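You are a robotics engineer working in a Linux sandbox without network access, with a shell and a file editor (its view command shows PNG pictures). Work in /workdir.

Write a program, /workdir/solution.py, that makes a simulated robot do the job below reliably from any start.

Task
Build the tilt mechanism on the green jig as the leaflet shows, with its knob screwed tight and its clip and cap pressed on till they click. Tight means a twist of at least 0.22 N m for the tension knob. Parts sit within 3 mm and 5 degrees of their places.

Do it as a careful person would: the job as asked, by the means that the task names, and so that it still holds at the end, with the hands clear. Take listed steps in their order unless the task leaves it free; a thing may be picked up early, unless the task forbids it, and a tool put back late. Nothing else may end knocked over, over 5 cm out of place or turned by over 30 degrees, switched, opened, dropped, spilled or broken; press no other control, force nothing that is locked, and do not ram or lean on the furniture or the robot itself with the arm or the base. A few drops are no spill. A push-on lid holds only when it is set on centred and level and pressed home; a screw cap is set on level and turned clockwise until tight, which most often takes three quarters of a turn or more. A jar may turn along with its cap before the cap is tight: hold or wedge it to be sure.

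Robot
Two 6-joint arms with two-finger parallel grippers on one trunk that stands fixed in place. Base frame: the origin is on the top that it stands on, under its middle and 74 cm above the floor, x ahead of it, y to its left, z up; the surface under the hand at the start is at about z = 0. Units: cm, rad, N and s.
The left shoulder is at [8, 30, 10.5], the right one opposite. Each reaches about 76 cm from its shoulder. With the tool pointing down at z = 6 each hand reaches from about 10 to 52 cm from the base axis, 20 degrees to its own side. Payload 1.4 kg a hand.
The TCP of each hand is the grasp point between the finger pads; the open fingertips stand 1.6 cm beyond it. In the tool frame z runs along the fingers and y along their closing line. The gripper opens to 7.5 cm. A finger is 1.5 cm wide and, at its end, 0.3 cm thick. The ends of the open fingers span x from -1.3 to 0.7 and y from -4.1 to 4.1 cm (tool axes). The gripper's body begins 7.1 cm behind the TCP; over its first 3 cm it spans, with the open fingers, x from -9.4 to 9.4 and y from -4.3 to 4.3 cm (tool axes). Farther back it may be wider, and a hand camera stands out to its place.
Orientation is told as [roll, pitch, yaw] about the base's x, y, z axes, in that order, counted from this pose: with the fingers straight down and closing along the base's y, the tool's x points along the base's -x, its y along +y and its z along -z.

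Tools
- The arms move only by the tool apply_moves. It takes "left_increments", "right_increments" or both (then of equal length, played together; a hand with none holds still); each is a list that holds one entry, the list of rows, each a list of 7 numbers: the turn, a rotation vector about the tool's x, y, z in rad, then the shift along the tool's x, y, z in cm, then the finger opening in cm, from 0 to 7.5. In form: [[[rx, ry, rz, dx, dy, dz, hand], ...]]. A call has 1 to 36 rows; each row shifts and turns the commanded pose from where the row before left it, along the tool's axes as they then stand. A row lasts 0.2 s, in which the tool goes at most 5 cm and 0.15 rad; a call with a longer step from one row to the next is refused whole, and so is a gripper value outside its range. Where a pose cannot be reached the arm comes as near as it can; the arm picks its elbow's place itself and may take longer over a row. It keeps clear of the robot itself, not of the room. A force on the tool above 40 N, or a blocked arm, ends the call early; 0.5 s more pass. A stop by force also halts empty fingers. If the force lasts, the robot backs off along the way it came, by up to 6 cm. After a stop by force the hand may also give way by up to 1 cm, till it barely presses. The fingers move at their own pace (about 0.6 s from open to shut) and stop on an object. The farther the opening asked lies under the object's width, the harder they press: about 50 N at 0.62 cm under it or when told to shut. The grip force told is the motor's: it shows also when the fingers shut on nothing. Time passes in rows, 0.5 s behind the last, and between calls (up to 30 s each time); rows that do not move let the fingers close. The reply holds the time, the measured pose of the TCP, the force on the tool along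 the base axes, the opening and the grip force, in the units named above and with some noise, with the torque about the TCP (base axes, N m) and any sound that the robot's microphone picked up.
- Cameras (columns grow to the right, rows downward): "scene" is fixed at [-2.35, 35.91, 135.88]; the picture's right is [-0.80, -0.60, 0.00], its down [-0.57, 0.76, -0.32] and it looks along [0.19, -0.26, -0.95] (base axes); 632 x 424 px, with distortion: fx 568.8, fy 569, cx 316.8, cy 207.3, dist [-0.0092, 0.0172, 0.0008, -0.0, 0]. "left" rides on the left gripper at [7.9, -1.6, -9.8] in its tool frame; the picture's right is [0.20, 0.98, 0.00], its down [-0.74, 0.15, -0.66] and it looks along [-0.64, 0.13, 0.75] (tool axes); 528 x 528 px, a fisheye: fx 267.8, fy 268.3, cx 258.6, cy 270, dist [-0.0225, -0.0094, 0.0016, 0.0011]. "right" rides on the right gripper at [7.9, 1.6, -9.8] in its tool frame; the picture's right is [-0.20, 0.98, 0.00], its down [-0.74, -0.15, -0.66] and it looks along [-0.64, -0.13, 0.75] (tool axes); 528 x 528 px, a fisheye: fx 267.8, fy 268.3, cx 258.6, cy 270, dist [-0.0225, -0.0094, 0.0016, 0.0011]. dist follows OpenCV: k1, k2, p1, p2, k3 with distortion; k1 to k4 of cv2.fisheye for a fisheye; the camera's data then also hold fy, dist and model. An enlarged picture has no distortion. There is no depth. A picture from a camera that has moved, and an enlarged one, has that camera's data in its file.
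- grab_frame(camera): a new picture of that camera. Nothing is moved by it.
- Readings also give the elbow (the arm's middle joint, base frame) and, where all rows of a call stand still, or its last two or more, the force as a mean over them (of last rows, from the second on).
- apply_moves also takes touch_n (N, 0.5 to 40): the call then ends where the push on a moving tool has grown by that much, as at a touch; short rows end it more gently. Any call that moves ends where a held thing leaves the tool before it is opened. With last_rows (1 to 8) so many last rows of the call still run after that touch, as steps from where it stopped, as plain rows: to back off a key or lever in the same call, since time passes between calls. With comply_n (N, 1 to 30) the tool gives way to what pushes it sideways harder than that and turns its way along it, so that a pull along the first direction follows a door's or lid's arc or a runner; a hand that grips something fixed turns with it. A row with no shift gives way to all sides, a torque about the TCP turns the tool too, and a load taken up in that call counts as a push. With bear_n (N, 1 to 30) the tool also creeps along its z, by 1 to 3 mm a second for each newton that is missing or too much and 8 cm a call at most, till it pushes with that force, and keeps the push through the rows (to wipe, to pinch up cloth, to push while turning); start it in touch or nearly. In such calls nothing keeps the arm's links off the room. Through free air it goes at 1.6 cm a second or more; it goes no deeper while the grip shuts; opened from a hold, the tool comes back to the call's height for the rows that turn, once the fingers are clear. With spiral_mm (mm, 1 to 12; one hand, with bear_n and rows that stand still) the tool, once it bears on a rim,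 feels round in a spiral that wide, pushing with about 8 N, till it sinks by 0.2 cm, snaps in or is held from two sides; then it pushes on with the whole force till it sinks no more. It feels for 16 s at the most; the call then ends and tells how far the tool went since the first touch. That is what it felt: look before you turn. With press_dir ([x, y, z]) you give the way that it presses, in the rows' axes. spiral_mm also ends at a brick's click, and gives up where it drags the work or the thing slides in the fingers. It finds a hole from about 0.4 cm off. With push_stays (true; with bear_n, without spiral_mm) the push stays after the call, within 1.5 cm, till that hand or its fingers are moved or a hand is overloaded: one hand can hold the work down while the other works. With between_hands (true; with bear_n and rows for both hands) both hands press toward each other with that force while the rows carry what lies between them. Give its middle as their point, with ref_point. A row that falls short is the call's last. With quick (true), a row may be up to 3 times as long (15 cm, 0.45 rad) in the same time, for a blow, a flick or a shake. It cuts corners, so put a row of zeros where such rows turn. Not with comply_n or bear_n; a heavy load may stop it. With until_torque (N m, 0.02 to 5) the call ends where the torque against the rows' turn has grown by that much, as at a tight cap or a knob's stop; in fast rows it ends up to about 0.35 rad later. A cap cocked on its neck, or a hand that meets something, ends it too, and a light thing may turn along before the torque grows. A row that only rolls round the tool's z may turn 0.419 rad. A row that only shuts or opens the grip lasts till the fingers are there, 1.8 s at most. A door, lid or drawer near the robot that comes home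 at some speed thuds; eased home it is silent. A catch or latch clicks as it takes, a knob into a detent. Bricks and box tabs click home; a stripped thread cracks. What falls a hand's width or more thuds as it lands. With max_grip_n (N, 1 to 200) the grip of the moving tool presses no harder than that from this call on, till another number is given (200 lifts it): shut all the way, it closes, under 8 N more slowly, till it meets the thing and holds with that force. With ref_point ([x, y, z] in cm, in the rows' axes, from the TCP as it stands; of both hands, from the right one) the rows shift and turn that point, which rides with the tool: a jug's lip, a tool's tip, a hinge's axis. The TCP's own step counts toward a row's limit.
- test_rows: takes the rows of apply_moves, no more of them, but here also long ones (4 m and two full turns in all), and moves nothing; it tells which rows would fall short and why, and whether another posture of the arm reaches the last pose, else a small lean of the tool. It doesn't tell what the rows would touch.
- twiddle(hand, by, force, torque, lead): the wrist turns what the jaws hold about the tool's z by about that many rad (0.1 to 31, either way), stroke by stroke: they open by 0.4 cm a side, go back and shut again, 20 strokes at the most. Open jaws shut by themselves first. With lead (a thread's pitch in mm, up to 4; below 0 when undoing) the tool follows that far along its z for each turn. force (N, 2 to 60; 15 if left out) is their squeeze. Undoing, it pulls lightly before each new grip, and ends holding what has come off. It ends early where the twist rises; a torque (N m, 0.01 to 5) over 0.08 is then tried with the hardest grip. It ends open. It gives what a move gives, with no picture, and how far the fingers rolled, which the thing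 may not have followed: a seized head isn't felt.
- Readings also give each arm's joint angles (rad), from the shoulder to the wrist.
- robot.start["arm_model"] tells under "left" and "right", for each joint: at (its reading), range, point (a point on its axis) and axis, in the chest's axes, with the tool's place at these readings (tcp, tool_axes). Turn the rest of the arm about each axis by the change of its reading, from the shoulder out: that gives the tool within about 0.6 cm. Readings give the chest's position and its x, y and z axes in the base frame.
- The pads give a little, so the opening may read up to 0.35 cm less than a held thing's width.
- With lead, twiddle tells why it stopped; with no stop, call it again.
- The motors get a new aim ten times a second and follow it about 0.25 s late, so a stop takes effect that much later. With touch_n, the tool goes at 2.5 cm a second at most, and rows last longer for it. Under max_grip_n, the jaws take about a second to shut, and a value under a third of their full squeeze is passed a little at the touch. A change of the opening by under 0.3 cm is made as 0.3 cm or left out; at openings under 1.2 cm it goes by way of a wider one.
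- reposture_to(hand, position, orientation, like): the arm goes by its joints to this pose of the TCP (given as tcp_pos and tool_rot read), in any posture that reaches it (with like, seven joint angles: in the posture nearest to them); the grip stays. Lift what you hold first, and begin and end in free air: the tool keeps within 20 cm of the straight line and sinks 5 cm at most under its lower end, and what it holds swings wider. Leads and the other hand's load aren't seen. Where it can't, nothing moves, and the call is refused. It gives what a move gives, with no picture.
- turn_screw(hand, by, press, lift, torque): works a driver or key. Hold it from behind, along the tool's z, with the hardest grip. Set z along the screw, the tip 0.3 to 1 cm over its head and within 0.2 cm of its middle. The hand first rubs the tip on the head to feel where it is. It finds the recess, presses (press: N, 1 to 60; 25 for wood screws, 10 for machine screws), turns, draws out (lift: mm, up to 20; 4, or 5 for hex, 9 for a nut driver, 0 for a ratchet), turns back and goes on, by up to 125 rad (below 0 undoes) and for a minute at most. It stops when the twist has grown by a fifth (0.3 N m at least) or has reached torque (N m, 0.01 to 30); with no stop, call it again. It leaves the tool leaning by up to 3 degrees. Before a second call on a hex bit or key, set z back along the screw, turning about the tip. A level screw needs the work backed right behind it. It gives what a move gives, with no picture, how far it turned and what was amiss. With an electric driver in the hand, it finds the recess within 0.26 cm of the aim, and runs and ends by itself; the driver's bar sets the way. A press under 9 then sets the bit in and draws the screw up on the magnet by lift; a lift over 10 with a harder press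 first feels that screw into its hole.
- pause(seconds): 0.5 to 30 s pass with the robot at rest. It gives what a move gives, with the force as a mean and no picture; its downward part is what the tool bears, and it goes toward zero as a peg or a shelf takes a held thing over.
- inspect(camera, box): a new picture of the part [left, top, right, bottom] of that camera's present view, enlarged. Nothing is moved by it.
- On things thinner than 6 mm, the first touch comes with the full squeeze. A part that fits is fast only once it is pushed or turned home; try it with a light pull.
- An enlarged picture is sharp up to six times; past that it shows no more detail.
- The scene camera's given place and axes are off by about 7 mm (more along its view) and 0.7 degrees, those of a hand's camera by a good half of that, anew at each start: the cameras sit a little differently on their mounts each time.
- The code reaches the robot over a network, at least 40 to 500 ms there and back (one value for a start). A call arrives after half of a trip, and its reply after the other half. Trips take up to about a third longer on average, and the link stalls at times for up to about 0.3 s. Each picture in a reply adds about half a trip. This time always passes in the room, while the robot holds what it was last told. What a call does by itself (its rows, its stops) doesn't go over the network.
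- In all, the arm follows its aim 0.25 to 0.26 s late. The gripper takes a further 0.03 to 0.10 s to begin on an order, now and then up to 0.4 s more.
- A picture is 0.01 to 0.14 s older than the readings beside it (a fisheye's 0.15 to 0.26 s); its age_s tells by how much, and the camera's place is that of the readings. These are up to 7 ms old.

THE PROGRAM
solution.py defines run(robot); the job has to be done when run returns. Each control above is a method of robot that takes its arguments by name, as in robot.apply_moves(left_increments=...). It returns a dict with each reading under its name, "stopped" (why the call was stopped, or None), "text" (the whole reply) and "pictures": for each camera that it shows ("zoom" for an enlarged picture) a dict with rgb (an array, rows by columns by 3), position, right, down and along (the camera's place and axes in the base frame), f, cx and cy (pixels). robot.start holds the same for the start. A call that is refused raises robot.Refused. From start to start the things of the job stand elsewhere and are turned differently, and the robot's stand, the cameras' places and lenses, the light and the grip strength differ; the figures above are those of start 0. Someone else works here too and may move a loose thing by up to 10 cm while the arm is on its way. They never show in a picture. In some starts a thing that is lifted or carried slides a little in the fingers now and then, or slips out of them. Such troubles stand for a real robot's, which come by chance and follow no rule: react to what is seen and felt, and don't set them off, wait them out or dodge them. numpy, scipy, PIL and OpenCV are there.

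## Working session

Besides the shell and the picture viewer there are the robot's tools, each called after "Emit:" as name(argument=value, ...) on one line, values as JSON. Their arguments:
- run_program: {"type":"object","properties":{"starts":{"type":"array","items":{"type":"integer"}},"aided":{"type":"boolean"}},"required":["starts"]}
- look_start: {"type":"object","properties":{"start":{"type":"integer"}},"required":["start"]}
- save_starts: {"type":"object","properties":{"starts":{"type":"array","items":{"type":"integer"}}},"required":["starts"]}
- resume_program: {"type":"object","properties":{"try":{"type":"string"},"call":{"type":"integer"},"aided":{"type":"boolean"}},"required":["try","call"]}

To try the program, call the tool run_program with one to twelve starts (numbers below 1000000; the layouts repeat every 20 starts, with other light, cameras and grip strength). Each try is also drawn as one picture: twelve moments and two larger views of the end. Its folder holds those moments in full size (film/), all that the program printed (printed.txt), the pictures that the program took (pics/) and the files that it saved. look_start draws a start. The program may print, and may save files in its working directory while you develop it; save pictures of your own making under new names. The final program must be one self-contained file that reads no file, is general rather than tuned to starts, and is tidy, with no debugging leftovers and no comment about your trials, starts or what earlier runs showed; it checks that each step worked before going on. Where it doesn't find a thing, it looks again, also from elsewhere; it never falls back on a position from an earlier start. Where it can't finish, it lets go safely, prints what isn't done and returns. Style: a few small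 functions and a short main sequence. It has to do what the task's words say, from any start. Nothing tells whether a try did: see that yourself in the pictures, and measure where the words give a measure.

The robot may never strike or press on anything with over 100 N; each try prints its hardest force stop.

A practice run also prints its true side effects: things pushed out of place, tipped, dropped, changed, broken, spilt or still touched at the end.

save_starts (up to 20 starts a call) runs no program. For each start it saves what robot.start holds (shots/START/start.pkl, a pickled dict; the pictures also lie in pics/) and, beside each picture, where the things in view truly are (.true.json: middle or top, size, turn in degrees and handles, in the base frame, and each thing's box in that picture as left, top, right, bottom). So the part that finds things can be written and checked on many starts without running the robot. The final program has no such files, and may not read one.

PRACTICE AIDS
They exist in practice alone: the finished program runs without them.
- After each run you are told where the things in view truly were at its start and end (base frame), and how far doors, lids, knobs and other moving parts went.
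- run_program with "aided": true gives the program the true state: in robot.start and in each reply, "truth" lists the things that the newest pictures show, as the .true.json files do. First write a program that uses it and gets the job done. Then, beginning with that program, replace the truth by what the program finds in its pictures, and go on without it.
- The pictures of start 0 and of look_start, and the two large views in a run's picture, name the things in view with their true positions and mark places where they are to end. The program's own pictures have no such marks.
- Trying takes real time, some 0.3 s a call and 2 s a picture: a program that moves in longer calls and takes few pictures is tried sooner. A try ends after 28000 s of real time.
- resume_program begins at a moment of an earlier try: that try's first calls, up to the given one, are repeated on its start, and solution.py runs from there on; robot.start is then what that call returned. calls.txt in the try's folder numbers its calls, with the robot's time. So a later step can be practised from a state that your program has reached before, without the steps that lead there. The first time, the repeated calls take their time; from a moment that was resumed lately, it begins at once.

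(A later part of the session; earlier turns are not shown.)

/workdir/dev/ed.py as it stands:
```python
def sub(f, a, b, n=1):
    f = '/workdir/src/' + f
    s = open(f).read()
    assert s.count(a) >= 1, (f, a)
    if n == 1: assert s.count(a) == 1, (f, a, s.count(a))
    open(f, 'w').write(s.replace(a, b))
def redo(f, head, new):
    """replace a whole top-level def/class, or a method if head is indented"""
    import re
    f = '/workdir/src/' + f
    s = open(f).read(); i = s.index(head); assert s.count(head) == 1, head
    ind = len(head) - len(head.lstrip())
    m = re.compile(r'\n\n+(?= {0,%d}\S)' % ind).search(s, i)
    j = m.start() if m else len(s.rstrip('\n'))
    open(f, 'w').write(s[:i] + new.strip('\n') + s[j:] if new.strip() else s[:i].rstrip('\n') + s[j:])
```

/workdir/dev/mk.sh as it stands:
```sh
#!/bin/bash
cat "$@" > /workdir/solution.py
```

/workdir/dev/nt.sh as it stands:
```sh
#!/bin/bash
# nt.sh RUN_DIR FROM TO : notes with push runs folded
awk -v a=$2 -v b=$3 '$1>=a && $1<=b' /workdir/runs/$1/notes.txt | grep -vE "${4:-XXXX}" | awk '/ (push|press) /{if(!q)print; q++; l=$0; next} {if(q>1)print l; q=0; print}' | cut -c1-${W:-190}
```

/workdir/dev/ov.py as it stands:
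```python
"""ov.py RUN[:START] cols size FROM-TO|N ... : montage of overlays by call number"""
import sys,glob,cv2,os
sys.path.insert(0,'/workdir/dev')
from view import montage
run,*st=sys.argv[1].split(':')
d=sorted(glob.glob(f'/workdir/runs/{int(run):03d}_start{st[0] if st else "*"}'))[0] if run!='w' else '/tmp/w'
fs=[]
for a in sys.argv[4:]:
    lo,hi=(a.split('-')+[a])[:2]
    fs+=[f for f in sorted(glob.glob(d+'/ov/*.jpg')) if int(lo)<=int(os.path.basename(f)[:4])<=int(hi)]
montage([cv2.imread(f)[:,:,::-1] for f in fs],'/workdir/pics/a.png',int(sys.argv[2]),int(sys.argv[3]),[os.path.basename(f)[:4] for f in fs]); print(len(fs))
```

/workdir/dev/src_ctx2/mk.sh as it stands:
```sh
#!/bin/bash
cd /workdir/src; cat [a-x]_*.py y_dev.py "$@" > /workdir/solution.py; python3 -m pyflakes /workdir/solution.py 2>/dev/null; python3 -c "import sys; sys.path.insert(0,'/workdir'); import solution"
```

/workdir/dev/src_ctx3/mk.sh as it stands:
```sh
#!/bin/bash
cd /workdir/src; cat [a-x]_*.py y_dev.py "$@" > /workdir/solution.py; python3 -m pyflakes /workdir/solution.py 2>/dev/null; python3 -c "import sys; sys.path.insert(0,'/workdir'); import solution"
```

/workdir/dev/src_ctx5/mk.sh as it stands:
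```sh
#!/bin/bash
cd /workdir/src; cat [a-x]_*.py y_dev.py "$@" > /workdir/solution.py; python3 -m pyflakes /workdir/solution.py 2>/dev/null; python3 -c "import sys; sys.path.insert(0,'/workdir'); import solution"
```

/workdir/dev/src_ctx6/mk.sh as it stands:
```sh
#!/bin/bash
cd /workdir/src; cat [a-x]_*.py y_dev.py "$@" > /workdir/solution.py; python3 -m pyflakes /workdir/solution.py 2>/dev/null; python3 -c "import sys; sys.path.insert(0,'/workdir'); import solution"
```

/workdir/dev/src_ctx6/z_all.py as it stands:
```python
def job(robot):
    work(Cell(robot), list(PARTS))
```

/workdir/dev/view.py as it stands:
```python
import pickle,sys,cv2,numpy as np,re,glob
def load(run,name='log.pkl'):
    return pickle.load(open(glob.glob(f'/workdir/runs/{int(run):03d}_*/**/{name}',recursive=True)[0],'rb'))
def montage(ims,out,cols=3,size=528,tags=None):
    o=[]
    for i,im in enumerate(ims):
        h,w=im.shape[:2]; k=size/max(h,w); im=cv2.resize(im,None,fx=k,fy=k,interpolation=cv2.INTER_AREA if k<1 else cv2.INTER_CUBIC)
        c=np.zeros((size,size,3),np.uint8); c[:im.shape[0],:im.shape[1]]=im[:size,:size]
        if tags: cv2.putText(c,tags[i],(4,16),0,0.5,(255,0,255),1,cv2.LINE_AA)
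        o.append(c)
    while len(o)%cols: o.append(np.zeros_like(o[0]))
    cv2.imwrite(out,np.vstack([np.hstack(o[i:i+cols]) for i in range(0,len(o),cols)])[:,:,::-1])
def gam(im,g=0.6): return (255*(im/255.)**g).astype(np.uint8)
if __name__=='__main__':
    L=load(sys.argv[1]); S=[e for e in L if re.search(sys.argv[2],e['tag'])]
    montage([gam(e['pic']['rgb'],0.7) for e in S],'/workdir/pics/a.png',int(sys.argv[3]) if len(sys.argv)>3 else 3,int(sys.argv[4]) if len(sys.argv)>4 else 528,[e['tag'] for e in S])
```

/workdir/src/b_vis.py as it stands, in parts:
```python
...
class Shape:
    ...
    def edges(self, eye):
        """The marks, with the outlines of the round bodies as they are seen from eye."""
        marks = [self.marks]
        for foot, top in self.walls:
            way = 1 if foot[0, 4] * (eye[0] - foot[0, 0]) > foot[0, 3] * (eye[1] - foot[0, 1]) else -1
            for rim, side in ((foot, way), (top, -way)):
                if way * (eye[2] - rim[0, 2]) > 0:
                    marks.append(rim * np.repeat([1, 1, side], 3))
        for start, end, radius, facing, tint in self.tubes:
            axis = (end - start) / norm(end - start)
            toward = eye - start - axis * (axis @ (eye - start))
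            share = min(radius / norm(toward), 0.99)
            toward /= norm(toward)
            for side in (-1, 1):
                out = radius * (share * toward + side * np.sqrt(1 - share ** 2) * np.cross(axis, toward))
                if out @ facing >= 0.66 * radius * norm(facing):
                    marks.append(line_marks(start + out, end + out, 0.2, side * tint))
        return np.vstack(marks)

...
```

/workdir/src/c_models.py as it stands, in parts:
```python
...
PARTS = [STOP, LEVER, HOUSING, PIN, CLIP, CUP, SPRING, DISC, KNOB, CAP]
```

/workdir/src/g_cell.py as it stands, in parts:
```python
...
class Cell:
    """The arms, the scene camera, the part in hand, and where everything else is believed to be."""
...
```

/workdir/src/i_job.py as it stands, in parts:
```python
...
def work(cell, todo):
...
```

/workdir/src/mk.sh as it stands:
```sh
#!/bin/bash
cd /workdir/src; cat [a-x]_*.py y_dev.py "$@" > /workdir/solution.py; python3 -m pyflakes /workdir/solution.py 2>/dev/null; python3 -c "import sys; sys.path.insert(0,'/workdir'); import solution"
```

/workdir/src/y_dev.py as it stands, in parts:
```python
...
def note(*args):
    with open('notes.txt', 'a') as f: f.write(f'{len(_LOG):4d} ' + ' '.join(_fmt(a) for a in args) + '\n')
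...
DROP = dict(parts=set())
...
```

View /workdir/pics/a.png

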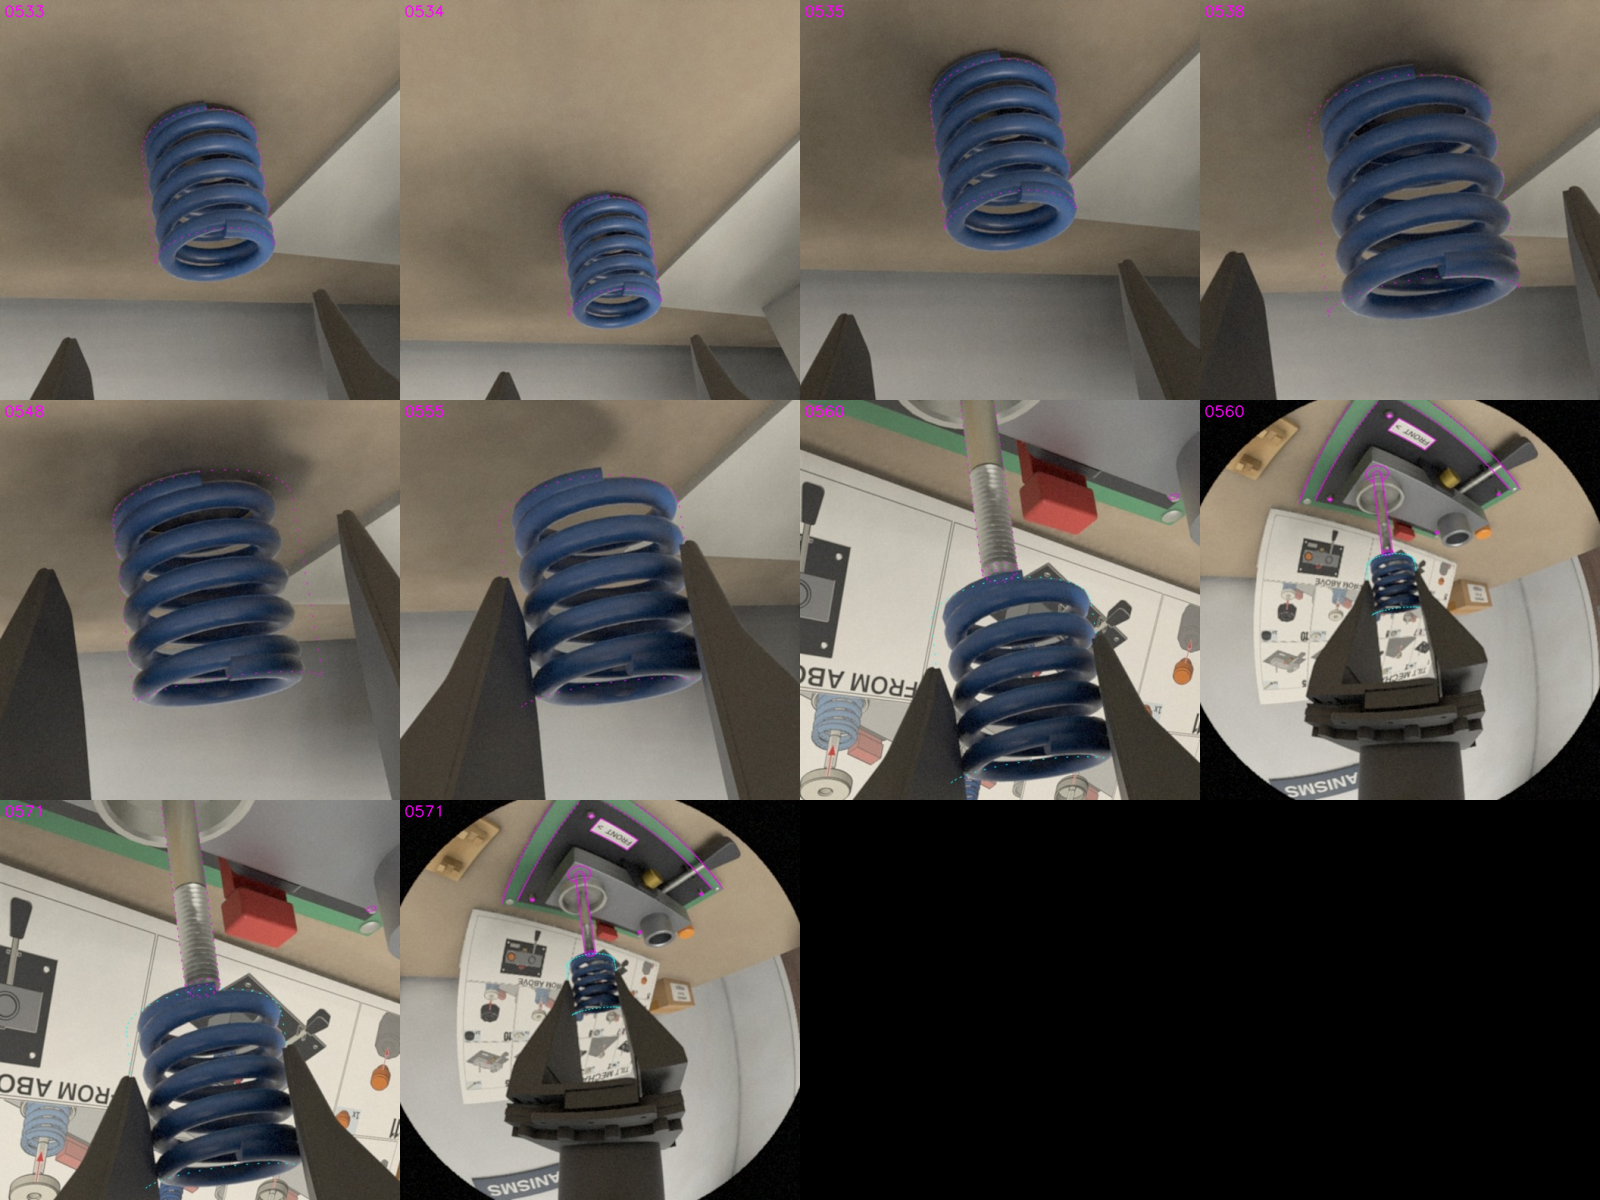

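```bash
cd /workdir/src; PYTHONPATH=/workdir/dev python3 - <<'E'
from ed import *
sub('b_vis.py',"""                if way * (eye[2] - rim[0, 2]) > 0:""","""                if side * (eye[2] - rim[0, 2]) > 0:""")
E
./mk.sh z_all.py; cd ..; grep -n -A8 "for foot, top" dev/src_ctx6/b_vis.py; dev/nt.sh 026_start146 149 270; python3 dev/ov.py 026:146 4 400 149-260
```

```text
79:        for foot, top in self.walls:
80-            marks.append(foot if np.cross(foot[0, 3:6], Z) @ (eye - foot[0, :3]) > 0 else top)
81-        for start, end, radius, facing, tint in self.tubes:
82-            axis = (end - start) / norm(end - start)
83-            toward = eye - start - axis * (axis @ (eye - start))
84-            share = min(radius / norm(toward), 0.99)
85-            toward /= norm(toward)
86-            for side in (-1, 1):
87-                out = radius * (share * toward + side * np.sqrt(1 - share ** 2) * np.cross(axis, toward))
 149 plan height lever 3.54 left 2.20 -1.02 0.35 [-18.00 0.00 0.00] [0.15 0.00 0.00] goal tilt 0.00 False
 154 examine height lever left 0.62 136.13 [14.25 36.03 0.04] -57.14 RIGHT 0.26 0.9
 154 guess height lever 0.50 [13.59 36.46 0.00]
 155 examine height lever left 0.56 110.49 [12.49 37.36 -0.00] -59.69 RIGHT 1.88 -1.7
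 155 guess height lever 0.35 [1.02 54.65 0.00]
 157 examine height lever left 0.46 99.58 [7.33 46.87 0.01] -58.27 WRONG 12.60 -0.3
 157 hover [-0.00 0.06 1.06 0.21 -0.34 0.03]
 162 sight height lever 0.54 198.95 [-0.01 0.12 -0.14 -0.14 0.02 0.22] 0.26
 168 sight height lever 0.48 167.70 [-0.07 0.10 0.27 -0.19 0.19 0.01] 0.27
 173 grip 2.10 49.40 [5.50 2.10 1.00] [0.26 -0.00 1.77]
 177    refit 0.42 130.62 [-0.02 0.83 0.29 -0.02 0.01 -0.02] slid 0.69 224.71 [0.16 0.79 -0.05 0.35 0.02 1.05] TAKEN
 188    >> apply_moves stopped in row 1 (left hand): the force on the tool passed its limit at 40 N (the readings are from after the stop); the commanded pose is now the measured one
 191 plan height lever 1.25 left 2.20 0.00 0.15 [0.08 4.07 1.30] [0.00 0.00 0.00] goal tilt 0.00 True
 196 examine height lever left 0.62 133.68 [-17.95 0.14 -0.20] -0.07 RIGHT 0.32 0.9
 196 guess height lever 0.52 [-17.94 0.45 0.00]
 197 examine height lever left 0.63 134.82 [-17.95 0.15 -0.21] -0.10 RIGHT 0.33 0.9
 197 guess height lever 0.27 [-40.80 0.51 0.00]
 199 examine height lever left 0.53 48.10 [-40.90 -1.78 0.01] -168.50 WRONG 12.30 -167.5
 199 hover [-0.00 0.03 -0.10 0.05 0.15 -0.21]
 202 sight height lever 0.62 132.58 [0.01 -0.02 0.77 0.27 0.03 -0.21] -0.42
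 213 sight height lever 0.52 209.02 [0.02 -0.01 -0.11 -0.27 -0.07 -0.16] -0.58
 220    >> apply_moves stopped in row 1 (left hand): the force on the tool passed its limit at 40 N (the readings are from after the stop); the commanded pose is now the measured one
 221 grip 3.25 0.10 [0.70 1.70 15.00] [-0.04 -0.00 2.04]
 221 TROUBLE the height lever isn't between the fingers
 229 fallen height lever left 0.73 153.26 2 est-true [-0.29 0.32 0.60] tilt 0 est tilt 21.25
 229 guess height lever 0.52 [-17.93 -0.22 0.00]
 230 fallen height lever left 0.80 177.94 2 est-true [-0.18 0.15 0.92] tilt 0 est tilt 11.97
 232 plan height lever 3.07 left 2.20 -0.05 0.15 [-18.00 0.00 0.00] [0.00 0.00 0.00] goal tilt 0.00 False
 237 fallen height lever left 0.80 164.30 2 est-true [-0.14 0.22 2.01] tilt 0 est tilt 22.71
 237 hover [-6.50 8.76 3.18 -0.20 0.15 0.35]
 243 sight height lever 0.70 283.57 [-0.93 -2.06 0.17 0.29 0.05 -0.19] 0.41
 251 sight height lever 0.68 267.21 [-0.12 -1.43 -0.21 -0.18 -0.13 -0.33] 0.09
 255 grip 2.27 50.00 [4.20 7.30 24.10] [0.17 0.00 2.11]
 259    refit 0.32 109.45 [-0.01 0.06 -0.11 0.03 0.01 -0.03] slid 0.82 320.60 [0.25 -13.00 -0.09 0.06 0.01 0.34] TAKEN
 266 plan height lever 1.25 left 2.20 0.00 0.15 [0.08 4.07 1.30] [0.00 0.00 0.00] goal tilt 0.00 True
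17
```

View /workdir/pics/a.png

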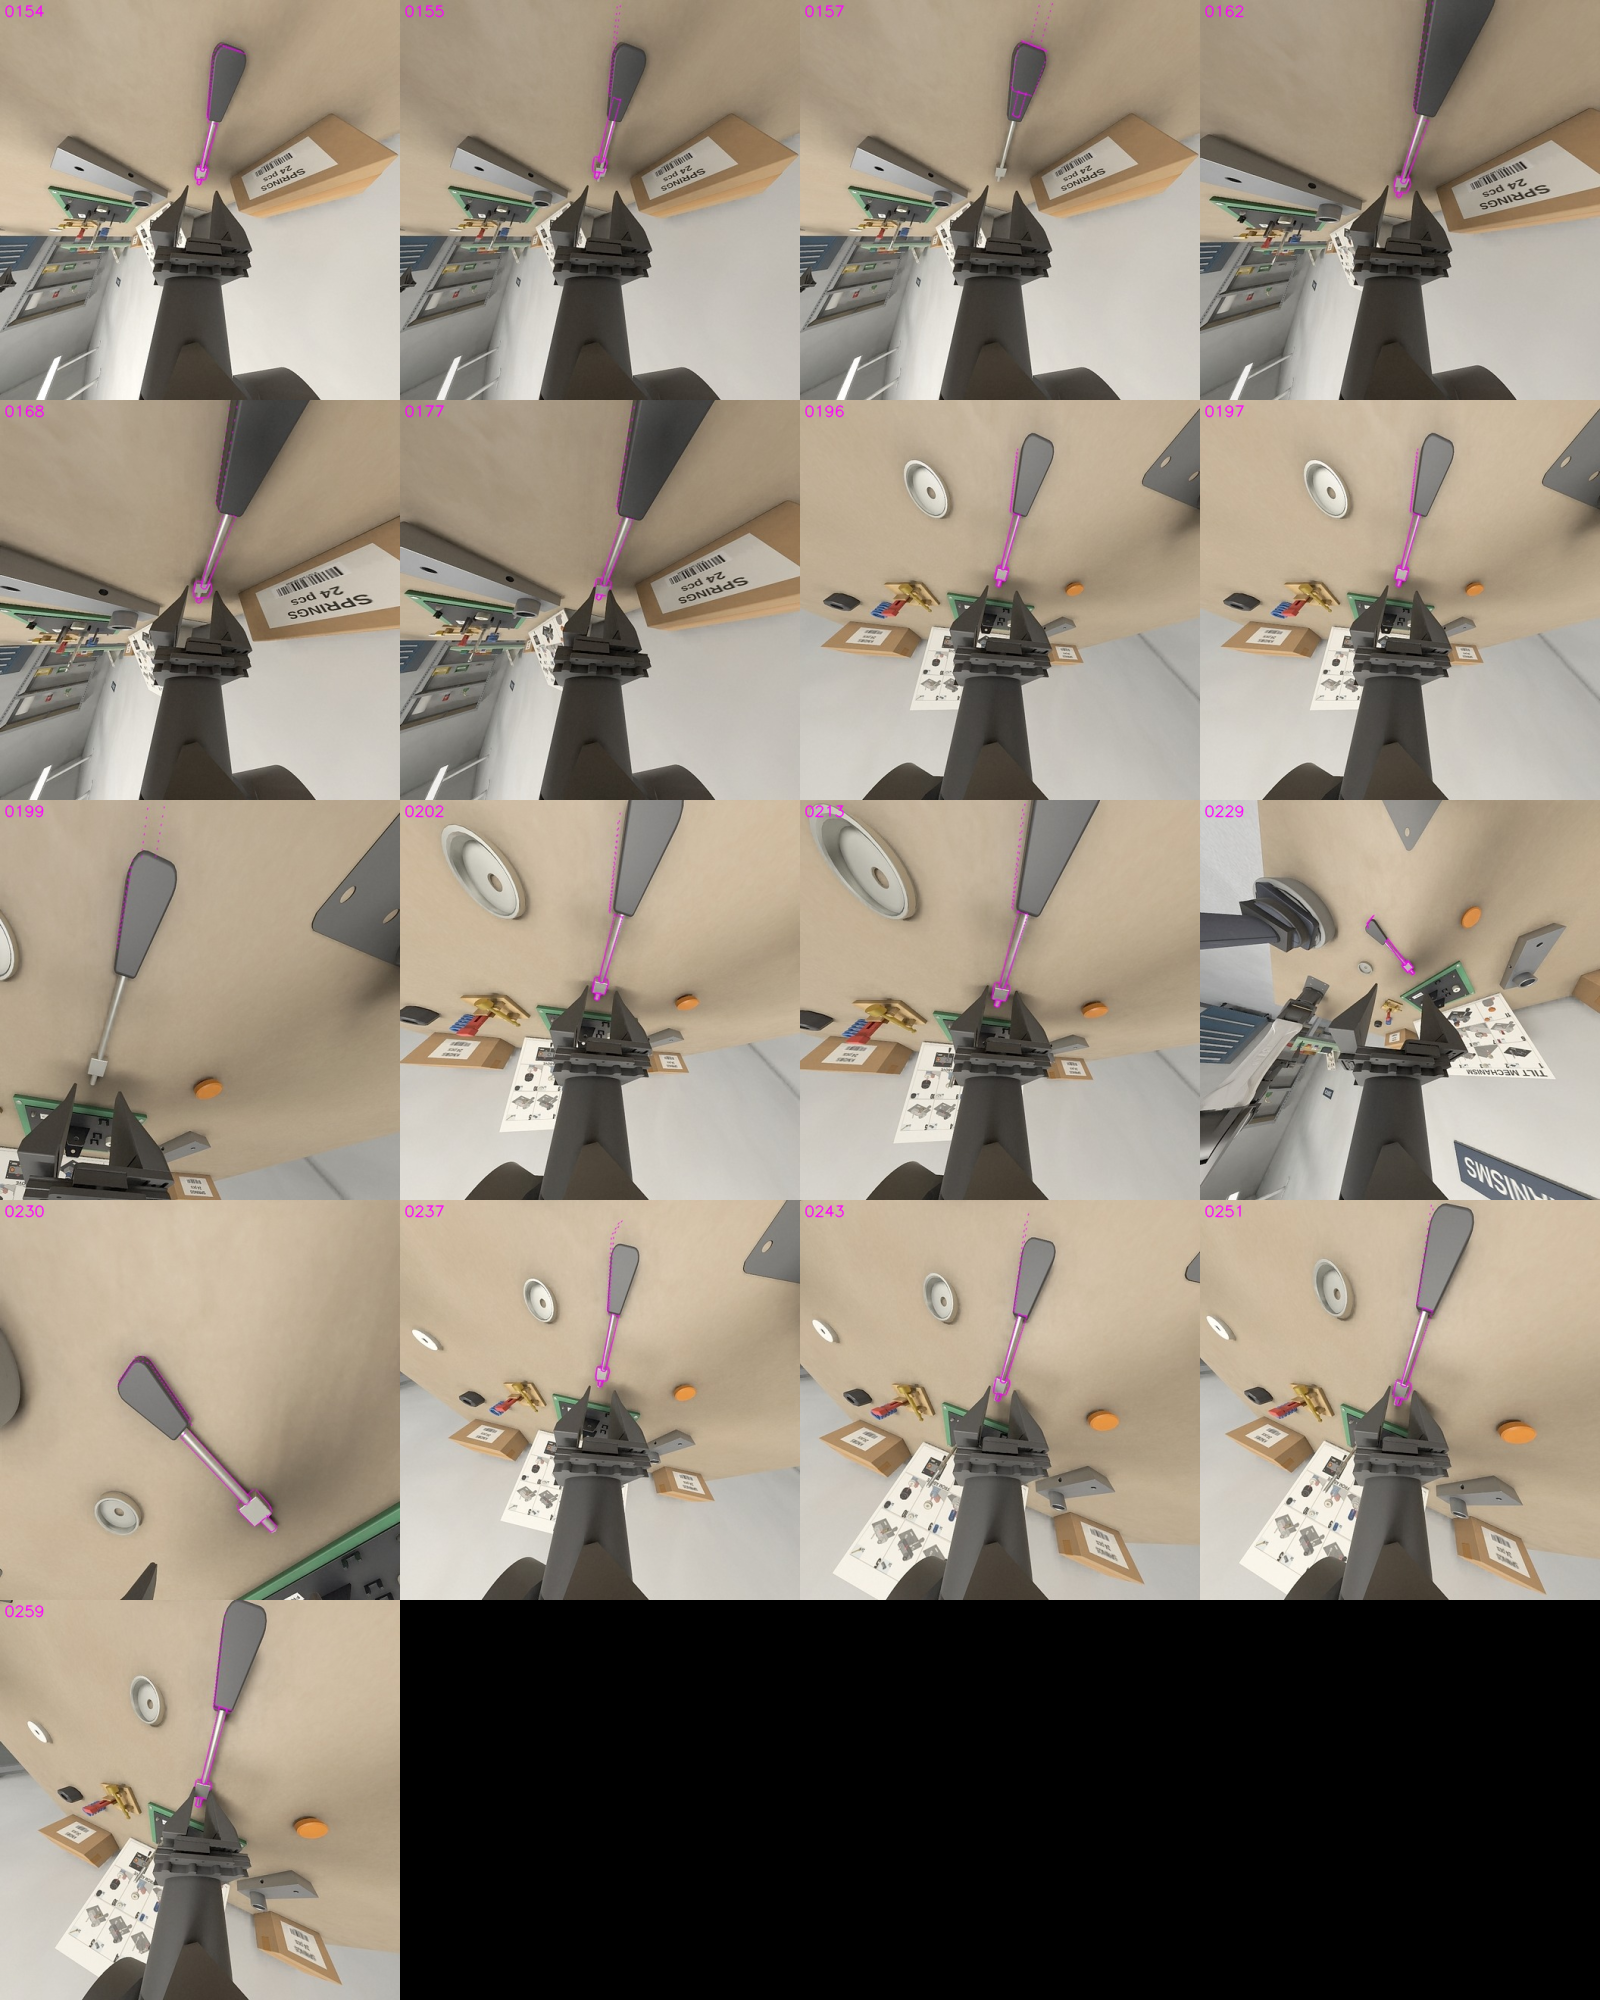

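```bash
cd /workdir/src; cat > z_drop.py <<'E'

def job(robot):
    seed = int(robot.start['pictures']['scene']['rgb'].sum())
    DROP.clear(); DROP['rng'] = rng = np.random.default_rng(seed)
    DROP['parts'] = {p for p in PARTS if rng.random() < 0.5}
    note('DROPS', [p.name for p in PARTS if p in DROP['parts']])
    work(Cell(robot), list(PARTS))
E
./mk.sh z_drop.py
```

```text
(no output)
```

Emit:
run_program(starts=[140,141,142,143], aided=true)

```text
start 140: the program ran to its end; ended at 2120 s after 1084 calls; force stops 0; side effects: none; picture: runs/027_start140/film.png
truly, at the start (base frame, cm): rubber stop middle [30.2, 16.3, 0.7], turned -146.0 degrees; height lever middle [27.5, 36.7, 0.7], turned -161.0 degrees; rocker housing middle [49.9, 32.4, 2.6], turned 78.0 degrees; pivot pin middle [34.2, -20.2, 2.6], turned -101.0 degrees; spring cup middle [21.8, -9.9, 0.6], turned -140.0 degrees; tension spring middle [9.6, -15.9, 2.0], turned -120.0 degrees; thrust disc middle [27.1, -36.6, 0.5], turned -142.0 degrees; pin clip middle [33.4, -24.9, 3.8], turned -101.0 degrees; tension knob middle [47.5, -23.8, 1.5], turned 35.0 degrees; knob cap middle [22.3, -1.3, 0.9], turned 166.0 degrees; pin rest middle [33.9, -22.6, 1.4], turned -101.0 degrees; mounting plate middle [41.4, -2.0, 6.6], turned -90.0 degrees; stock box middle [69.9, 45.0, 4.5], turned -87.0 degrees; stock box middle [68.9, -48.0, 5.0], turned -92.0 degrees; tilt mechanism leaflet middle [65.0, -2.6, 13.3], turned -92.0 degrees
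truly, at the end (base frame, cm): height lever middle [36.1, 2.0, 2.0], turned -90.0 degrees; rocker housing middle [41.5, -1.9, 5.4], turned -90.0 degrees; pivot pin middle [41.4, -2.5, 3.9], turned -90.0 degrees; spring cup middle [41.4, -8.2, 6.0], turned -169.0 degrees; tension spring middle [41.5, -8.1, 7.7], turned -98.0 degrees; thrust disc middle [41.5, -8.2, 10.1], turned -53.0 degrees; pin clip middle [45.3, -2.5, 4.1], turned -88.0 degrees; tension knob middle [48.0, -21.7, 2.3], turned -49.0 degrees; knob cap middle [22.3, -1.3, 0.9], turned 166.0 degrees; pin rest middle [33.9, -22.6, 1.4], turned -101.0 degrees
the height lever has slipped out of the fingers
the pivot pin has slipped out of the fingers
the spring cup has slipped out of the fingers
the tension spring has slipped out of the fingers
the tension knob has slipped out of the fingers
the tension knob keeps turning up elsewhere
the tension knob keeps turning up elsewhere
the tension knob keeps turning up elsewhere
the tension knob keeps turning up elsewhere
Stopped: the tension knob keeps turning up elsewhere. Not fitted: tension knob, knob cap.

start 141: the program ran to its end; ended at 1518 s after 808 calls; force stops 0; side effects: none; picture: runs/027_start141/film.png
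truly, at the start (base frame, cm): rubber stop middle [22.2, 30.6, 0.7], turned 83.0 degrees; height lever middle [46.3, 47.8, 0.7], turned -12.0 degrees; rocker housing middle [39.7, 30.4, 2.6], turned -6.0 degrees; pivot pin middle [33.0, -13.9, 2.6], turned -113.0 degrees; spring cup middle [20.6, 4.0, 0.6], turned -25.0 degrees; tension spring middle [50.9, -10.3, 2.0], turned -3.0 degrees; thrust disc middle [43.4, -8.0, 0.5], turned -2.0 degrees; pin clip middle [31.2, -18.4, 3.8], turned -113.0 degrees; tension knob middle [55.6, -17.5, 1.5], turned 64.0 degrees; knob cap middle [27.1, 15.0, 0.9], turned 81.0 degrees; pin rest middle [32.2, -16.2, 1.4], turned -113.0 degrees; mounting plate middle [41.4, 8.0, 6.6], turned -90.0 degrees; stock box middle [68.9, -38.0, 5.0], turned -92.0 degrees; tilt mechanism leaflet middle [66.7, 10.1, 13.3], turned -91.0 degrees; stock box middle [69.9, 55.0, 4.5], turned -87.0 degrees
truly, at the end (base frame, cm): height lever middle [36.0, 12.0, 2.0], turned -90.0 degrees; rocker housing middle [41.4, 8.1, 5.4], turned -90.0 degrees; pivot pin middle [41.5, 7.5, 3.9], turned -89.0 degrees; spring cup middle [41.4, 1.8, 6.0], turned -7.0 degrees; tension spring middle [41.5, -11.1, 1.6], turned -119.0 degrees; thrust disc middle [41.3, -14.9, 0.5], turned -11.0 degrees; pin clip middle [45.3, 7.5, 4.1], turned -88.0 degrees; tension knob middle [55.6, -17.5, 1.5], turned 64.0 degrees; knob cap middle [27.1, 15.0, 0.9], turned 81.0 degrees; pin rest middle [32.2, -16.2, 1.4], turned -113.0 degrees
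the rocker housing has slipped out of the fingers
the pivot pin has slipped out of the fingers
the tension spring has slipped out of the fingers
the tension spring keeps turning up elsewhere
the tension spring keeps turning up elsewhere
the tension spring keeps turning up elsewhere
the tension spring keeps turning up elsewhere
Stopped: the tension spring keeps turning up elsewhere. Not fitted: tension spring, thrust disc, tension knob, knob cap.

start 142: the program ran to its end; ended at 1490 s after 910 calls; force stops 1, the hardest at 40 N; side effects: none; picture: runs/027_start142/film.png
truly, at the start (base frame, cm): rubber stop middle [41.9, 25.4, 0.7], turned 79.0 degrees; height lever middle [37.0, 49.8, 0.7], turned 147.0 degrees; rocker housing middle [33.2, 32.7, 2.6], turned 7.0 degrees; pivot pin middle [25.0, -1.7, 2.6], turned -102.0 degrees; spring cup middle [47.9, -9.5, 0.6], turned 15.0 degrees; tension spring middle [38.2, -15.2, 2.0], turned 67.0 degrees; thrust disc middle [56.1, -19.6, 0.5], turned -110.0 degrees; pin clip middle [24.1, -6.4, 3.8], turned -102.0 degrees; tension knob middle [40.7, -28.7, 1.5], turned 121.0 degrees; knob cap middle [55.7, 40.1, 0.9], turned 6.0 degrees; mounting plate middle [41.4, 8.0, 6.6], turned -90.0 degrees; stock box middle [68.9, -38.0, 5.0], turned -92.0 degrees; pin rest middle [24.6, -4.1, 1.4], turned -102.0 degrees; tilt mechanism leaflet middle [63.6, 6.0, 13.3], turned -87.0 degrees; stock box middle [69.9, 55.0, 4.5], turned -87.0 degrees
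truly, at the end (base frame, cm): height lever middle [35.9, 12.0, 2.0], turned -90.0 degrees; rocker housing middle [41.3, 8.1, 5.4], turned -90.0 degrees; pivot pin middle [41.4, 7.5, 3.9], turned -90.0 degrees; spring cup middle [42.4, -15.2, 0.6], turned -105.0 degrees; tension spring middle [38.0, -15.3, 2.0], turned 67.0 degrees; thrust disc middle [56.1, -19.6, 0.5], turned -110.0 degrees; pin clip middle [45.2, 7.4, 4.1], turned -92.0 degrees; tension knob middle [40.7, -28.7, 1.5], turned 121.0 degrees; knob cap middle [55.7, 40.1, 0.9], turned 6.0 degrees
the rubber stop has slipped out of the fingers
the height lever has slipped out of the fingers
the height lever isn't between the fingers
the rocker housing has slipped out of the fingers
the spring cup has slipped out of the fingers
the spring cup isn't between the fingers
the spring cup isn't between the fingers
the spring cup isn't between the fingers
the spring cup keeps turning up elsewhere
Stopped: the spring cup keeps turning up elsewhere. Not fitted: spring cup, tension spring, thrust disc, tension knob, knob cap.

start 143: the program ran to its end; ended at 925 s after 347 calls; force stops 2, the hardest at 43 N; side effects: none; picture: runs/027_start143/film.png
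truly, at the start (base frame, cm): rubber stop middle [28.4, 2.9, 0.7], turned -34.0 degrees; height lever middle [30.0, 39.6, 0.7], turned 51.0 degrees; rocker housing middle [49.0, 31.4, 2.6], turned 63.0 degrees; pivot pin middle [36.7, -9.7, 2.6], turned -111.0 degrees; spring cup middle [17.9, -9.7, 0.6], turned -97.0 degrees; tension spring middle [52.4, -10.0, 2.0], turned 134.0 degrees; thrust disc middle [30.1, -22.6, 0.5], turned -167.0 degrees; pin clip middle [35.2, -14.3, 3.8], turned -111.0 degrees; tension knob middle [20.6, 6.1, 1.5], turned 1.0 degrees; knob cap middle [30.7, 24.0, 0.9], turned 63.0 degrees; pin rest middle [36.0, -12.0, 1.4], turned -111.0 degrees; mounting plate middle [41.4, 8.0, 6.6], turned -90.0 degrees; stock box middle [68.9, -38.0, 5.0], turned -92.0 degrees; tilt mechanism leaflet middle [66.8, 8.0, 13.3], turned -90.0 degrees; stock box middle [69.9, 55.0, 4.5], turned -87.0 degrees
truly, at the end (base frame, cm): rubber stop middle [24.6, 5.6, 1.1], turned -42.0 degrees; height lever middle [30.0, 39.6, 0.7], turned 51.0 degrees; rocker housing middle [49.0, 31.4, 2.6], turned 63.0 degrees; pivot pin middle [36.7, -9.7, 2.6], turned -111.0 degrees; spring cup middle [17.9, -9.7, 0.6], turned -97.0 degrees; tension spring middle [52.4, -10.0, 2.0], turned 134.0 degrees; thrust disc middle [30.1, -22.6, 0.5], turned -167.0 degrees; pin clip middle [35.2, -14.3, 3.8], turned -111.0 degrees; tension knob middle [20.6, 6.1, 1.5], turned 1.0 degrees; knob cap middle [30.7, 24.0, 0.9], turned 63.0 degrees
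the rubber stop has slipped out of the fingers
the rubber stop isn't between the fingers
the rubber stop keeps turning up elsewhere
the rubber stop isn't between the fingers
the rubber stop keeps turning up elsewhere
Stopped: the rubber stop keeps turning up elsewhere. Not fitted: rubber stop, height lever, rocker housing, pivot pin, pin clip, spring cup, tension spring, thrust disc, tension knob, knob cap.
```

```bash
cd /workdir; F="TROUBLE\|plan \|DROP\|>>\|real time\| fallen\|hover\| grip \|guess\|sight\|TABOO"; r=027_start143; grep "$F" runs/$r/notes.txt | awk '$1>95' | cut -c1-170 | head -70
```

```text
 101 plan rubber stop 0.15 left 2.20 -0.78 0.15 [0.00 7.40 1.30] [0.00 0.00 0.00] goal tilt 0.00 True
 107 hover [-0.14 -0.09 0.00 -0.06 -0.14 0.04]
 110 sight rubber stop 0.99 77.00 [-0.13 -0.06 0.00 -0.01 0.01 -0.03] -0.00
 116 sight rubber stop 0.92 72.09 [-0.12 -0.10 0.00 0.08 0.05 0.05] 0.05
 118 grip 1.96 14.10 [-0.80 0.10 0.20] [0.26 0.00 1.97]
 121 PRACTICE DROP at row 2 of 14
 122 TROUBLE the rubber stop has slipped out of the fingers
 130 fallen rubber stop left 0.69 45.14 2 est-true [13.62 3.62 1.50] tilt 90 est tilt 77.48
 130 guess rubber stop 0.56 [-16.48 -3.09 0.00]
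 131 fallen rubber stop left 0.72 55.74 1 est-true [0.14 -0.15 -0.03] tilt 90 est tilt 89.97
 133 plan rubber stop 9.63 left 2.20 -2.41 1.05 [-18.29 8.00 0.33] [3.14 0.00 0.00] goal tilt 0.40 False
 138 fallen rubber stop left 0.69 46.03 1 est-true [-0.08 -0.17 0.01] tilt 90 est tilt 89.99
 138 guess rubber stop 0.45 [-16.81 -2.76 0.00]
 139 fallen rubber stop left 0.70 46.63 1 est-true [-0.06 -0.18 -0.02] tilt 90 est tilt 89.99
 139 guess rubber stop 0.23 [-4.80 -7.05 0.00]
 140 fallen rubber stop left 0.75 52.25 2 est-true [9.30 -3.42 1.45] tilt 90 est tilt 57.10
 140 hover [26.01 -25.30 -40.08 9.27 -3.80 1.89]
 142 plan rubber stop 14.80 right 2.20 -0.00 1.75 [-17.47 -11.47 1.25] [0.00 0.00 0.00] goal tilt 1.70 False
 148 fallen rubber stop right 0.91 47.23 2 est-true [8.86 -2.24 1.13] tilt 90 est tilt 43.82
 148 hover [0.20 -13.28 -0.25 -0.55 1.17 -0.19]
 150 plan rubber stop 4.26 right 2.20 -3.05 1.05 [-17.79 7.79 0.33] [3.14 0.00 0.00] goal tilt 0.40 False
 155 fallen rubber stop right 0.81 55.72 2 est-true [9.17 -2.31 1.01] tilt 90 est tilt 47.97
 155 hover [0.01 4.14 0.00 0.35 -0.06 -0.16]
 158 sight rubber stop 0.66 42.84 [-0.02 -2.25 0.01 -0.11 0.25 -0.09] 2.52
 168 sight rubber stop 0.64 40.11 [-0.04 -1.00 0.04 -0.30 0.09 0.13] 2.65
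 172 grip 0.00 0.10 [0.60 0.20 0.50] [0.84 -0.00 1.65]
 172 TROUBLE the rubber stop isn't between the fingers
 180 fallen rubber stop right 0.81 67.87 2 est-true [9.35 -3.66 1.48] tilt 90 est tilt 56.01
 182 plan rubber stop 8.48 right 2.20 3.00 1.05 [-21.79 11.79 0.33] [0.00 0.00 0.00] goal tilt 0.40 False
 187 fallen rubber stop right 0.84 57.00 2 est-true [11.54 -2.11 1.45] tilt 90 est tilt 71.57
 187 hover [-0.33 52.43 0.73 2.10 1.54 0.63]
 189 plan rubber stop 4.22 left 2.20 -3.13 0.65 [-18.00 8.00 0.00] [3.14 0.00 0.00] goal tilt 0.00 False
 196 fallen rubber stop left 0.77 54.61 2 est-true [12.96 -0.48 4.35] tilt 90 est tilt 72.09
 196 hover [-23.77 -30.92 -72.31 1.94 2.33 2.43]
 198 plan rubber stop 5.42 right 2.20 2.37 0.55 [-18.00 8.00 0.00] [0.00 0.00 0.00] goal tilt 0.00 False
 205 fallen rubber stop right 0.72 47.95 2 est-true [11.71 -5.08 1.43] tilt 90 est tilt 68.86
 205 hover [27.47 31.69 71.54 -1.76 -5.29 -2.42]
 207 plan rubber stop 3.91 left 2.20 -3.12 0.65 [-18.00 8.00 0.00] [3.14 0.00 0.00] goal tilt 0.00 False
 214 fallen rubber stop left 0.83 43.88 2 est-true [8.60 -2.97 1.04] tilt 90 est tilt 38.95
 214 hover [0.36 -72.19 -0.19 -2.88 2.11 -1.25]
 216 plan rubber stop 3.82 right 2.20 0.03 0.95 [-17.79 7.79 0.33] [0.00 0.00 0.00] goal tilt 0.40 False
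 222 fallen rubber stop right 0.74 53.00 2 est-true [9.32 -7.96 1.43] tilt 90 est tilt 69.15
 222 guess rubber stop 0.50 [-16.81 -2.42 0.00]
 223 fallen rubber stop right 0.59 43.97 1 est-true [-0.17 0.04 -0.06] tilt 90 est tilt 89.91
 223 hover [55.90 -16.94 -45.15 1.19 -4.29 0.71]
 225 plan rubber stop 4.74 right 2.20 1.45 0.55 [-18.00 8.00 0.00] [0.00 0.00 0.00] goal tilt 0.00 False
 230 fallen rubber stop right 0.80 55.06 2 est-true [9.56 -7.50 1.20] tilt 90 est tilt 84.71
 230 hover [-7.60 31.14 81.85 -0.51 -0.24 -0.03]
 230 TROUBLE the rubber stop keeps turning up elsewhere
 233 plan rubber stop 4.96 right 2.20 -2.51 0.95 [-17.79 7.79 0.33] [3.14 0.00 0.00] goal tilt 0.40 False
 238 fallen rubber stop right 0.81 53.99 2 est-true [9.09 -2.38 0.99] tilt 90 est tilt 23.97
 238 hover [0.04 -60.74 -0.00 -0.03 5.12 -0.83]
 240 plan rubber stop 4.08 left 2.20 -0.32 0.65 [-18.00 8.00 0.00] [0.00 0.00 0.00] goal tilt 0.00 False
 246 fallen rubber stop left 0.76 55.78 2 est-true [9.20 -3.16 1.10] tilt 90 est tilt 51.13
 246 hover [-0.32 27.16 0.14 -0.17 -0.79 0.33]
 248 plan rubber stop 8.03 left 2.20 -2.90 1.05 [-18.00 12.29 0.33] [0.00 0.00 0.00] goal tilt 0.40 False
 253 fallen rubber stop left 0.85 57.83 2 est-true [11.63 -4.09 1.40] tilt 90 est tilt 76.35
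 253 hover [0.22 52.52 -0.78 2.28 -0.92 0.95]
 255 plan rubber stop 4.53 left 2.20 -2.46 0.65 [-18.00 8.00 0.00] [3.14 0.00 0.00] goal tilt 0.00 False
 260 fallen rubber stop left 0.81 53.62 2 est-true [8.48 -2.71 1.51] tilt 90 est tilt 35.24
 260 hover [-0.35 -68.41 0.75 -2.86 1.38 -0.68]
 262 plan rubber stop 3.11 right 2.20 0.31 0.95 [-17.79 7.79 0.33] [0.00 0.00 0.00] goal tilt 0.40 False
 268 fallen rubber stop right 0.75 51.54 2 est-true [8.94 -2.52 1.06] tilt 90 est tilt 45.99
 268 guess rubber stop 0.55 [-16.82 -1.76 0.00]
 269 fallen rubber stop right 0.74 58.13 1 est-true [-0.12 0.08 -0.22] tilt 90 est tilt 89.97
 269 hover [0.36 10.74 -0.34 0.36 0.20 -0.36]
 272 sight rubber stop 0.68 45.91 [0.16 2.74 -0.15 0.15 -0.51 -0.15] 1.49
 275    >> apply_moves stopped in row 1 (right hand): the force on the tool passed its limit at 43 N (the readings are from after the stop); the commanded pose is now the
 277 sight rubber stop 0.77 52.13 [-0.07 1.70 0.10 0.02 -0.04 -0.14] 1.35
 278    >> apply_moves stopped in row 2 (right hand): the force on the tool passed its limit at 40 N (the readings are from after the stop); the commanded pose is now the
```

```bash
cd /workdir; python3 dev/ov.py 027:143 4 400 130-156
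```

```text
7
```

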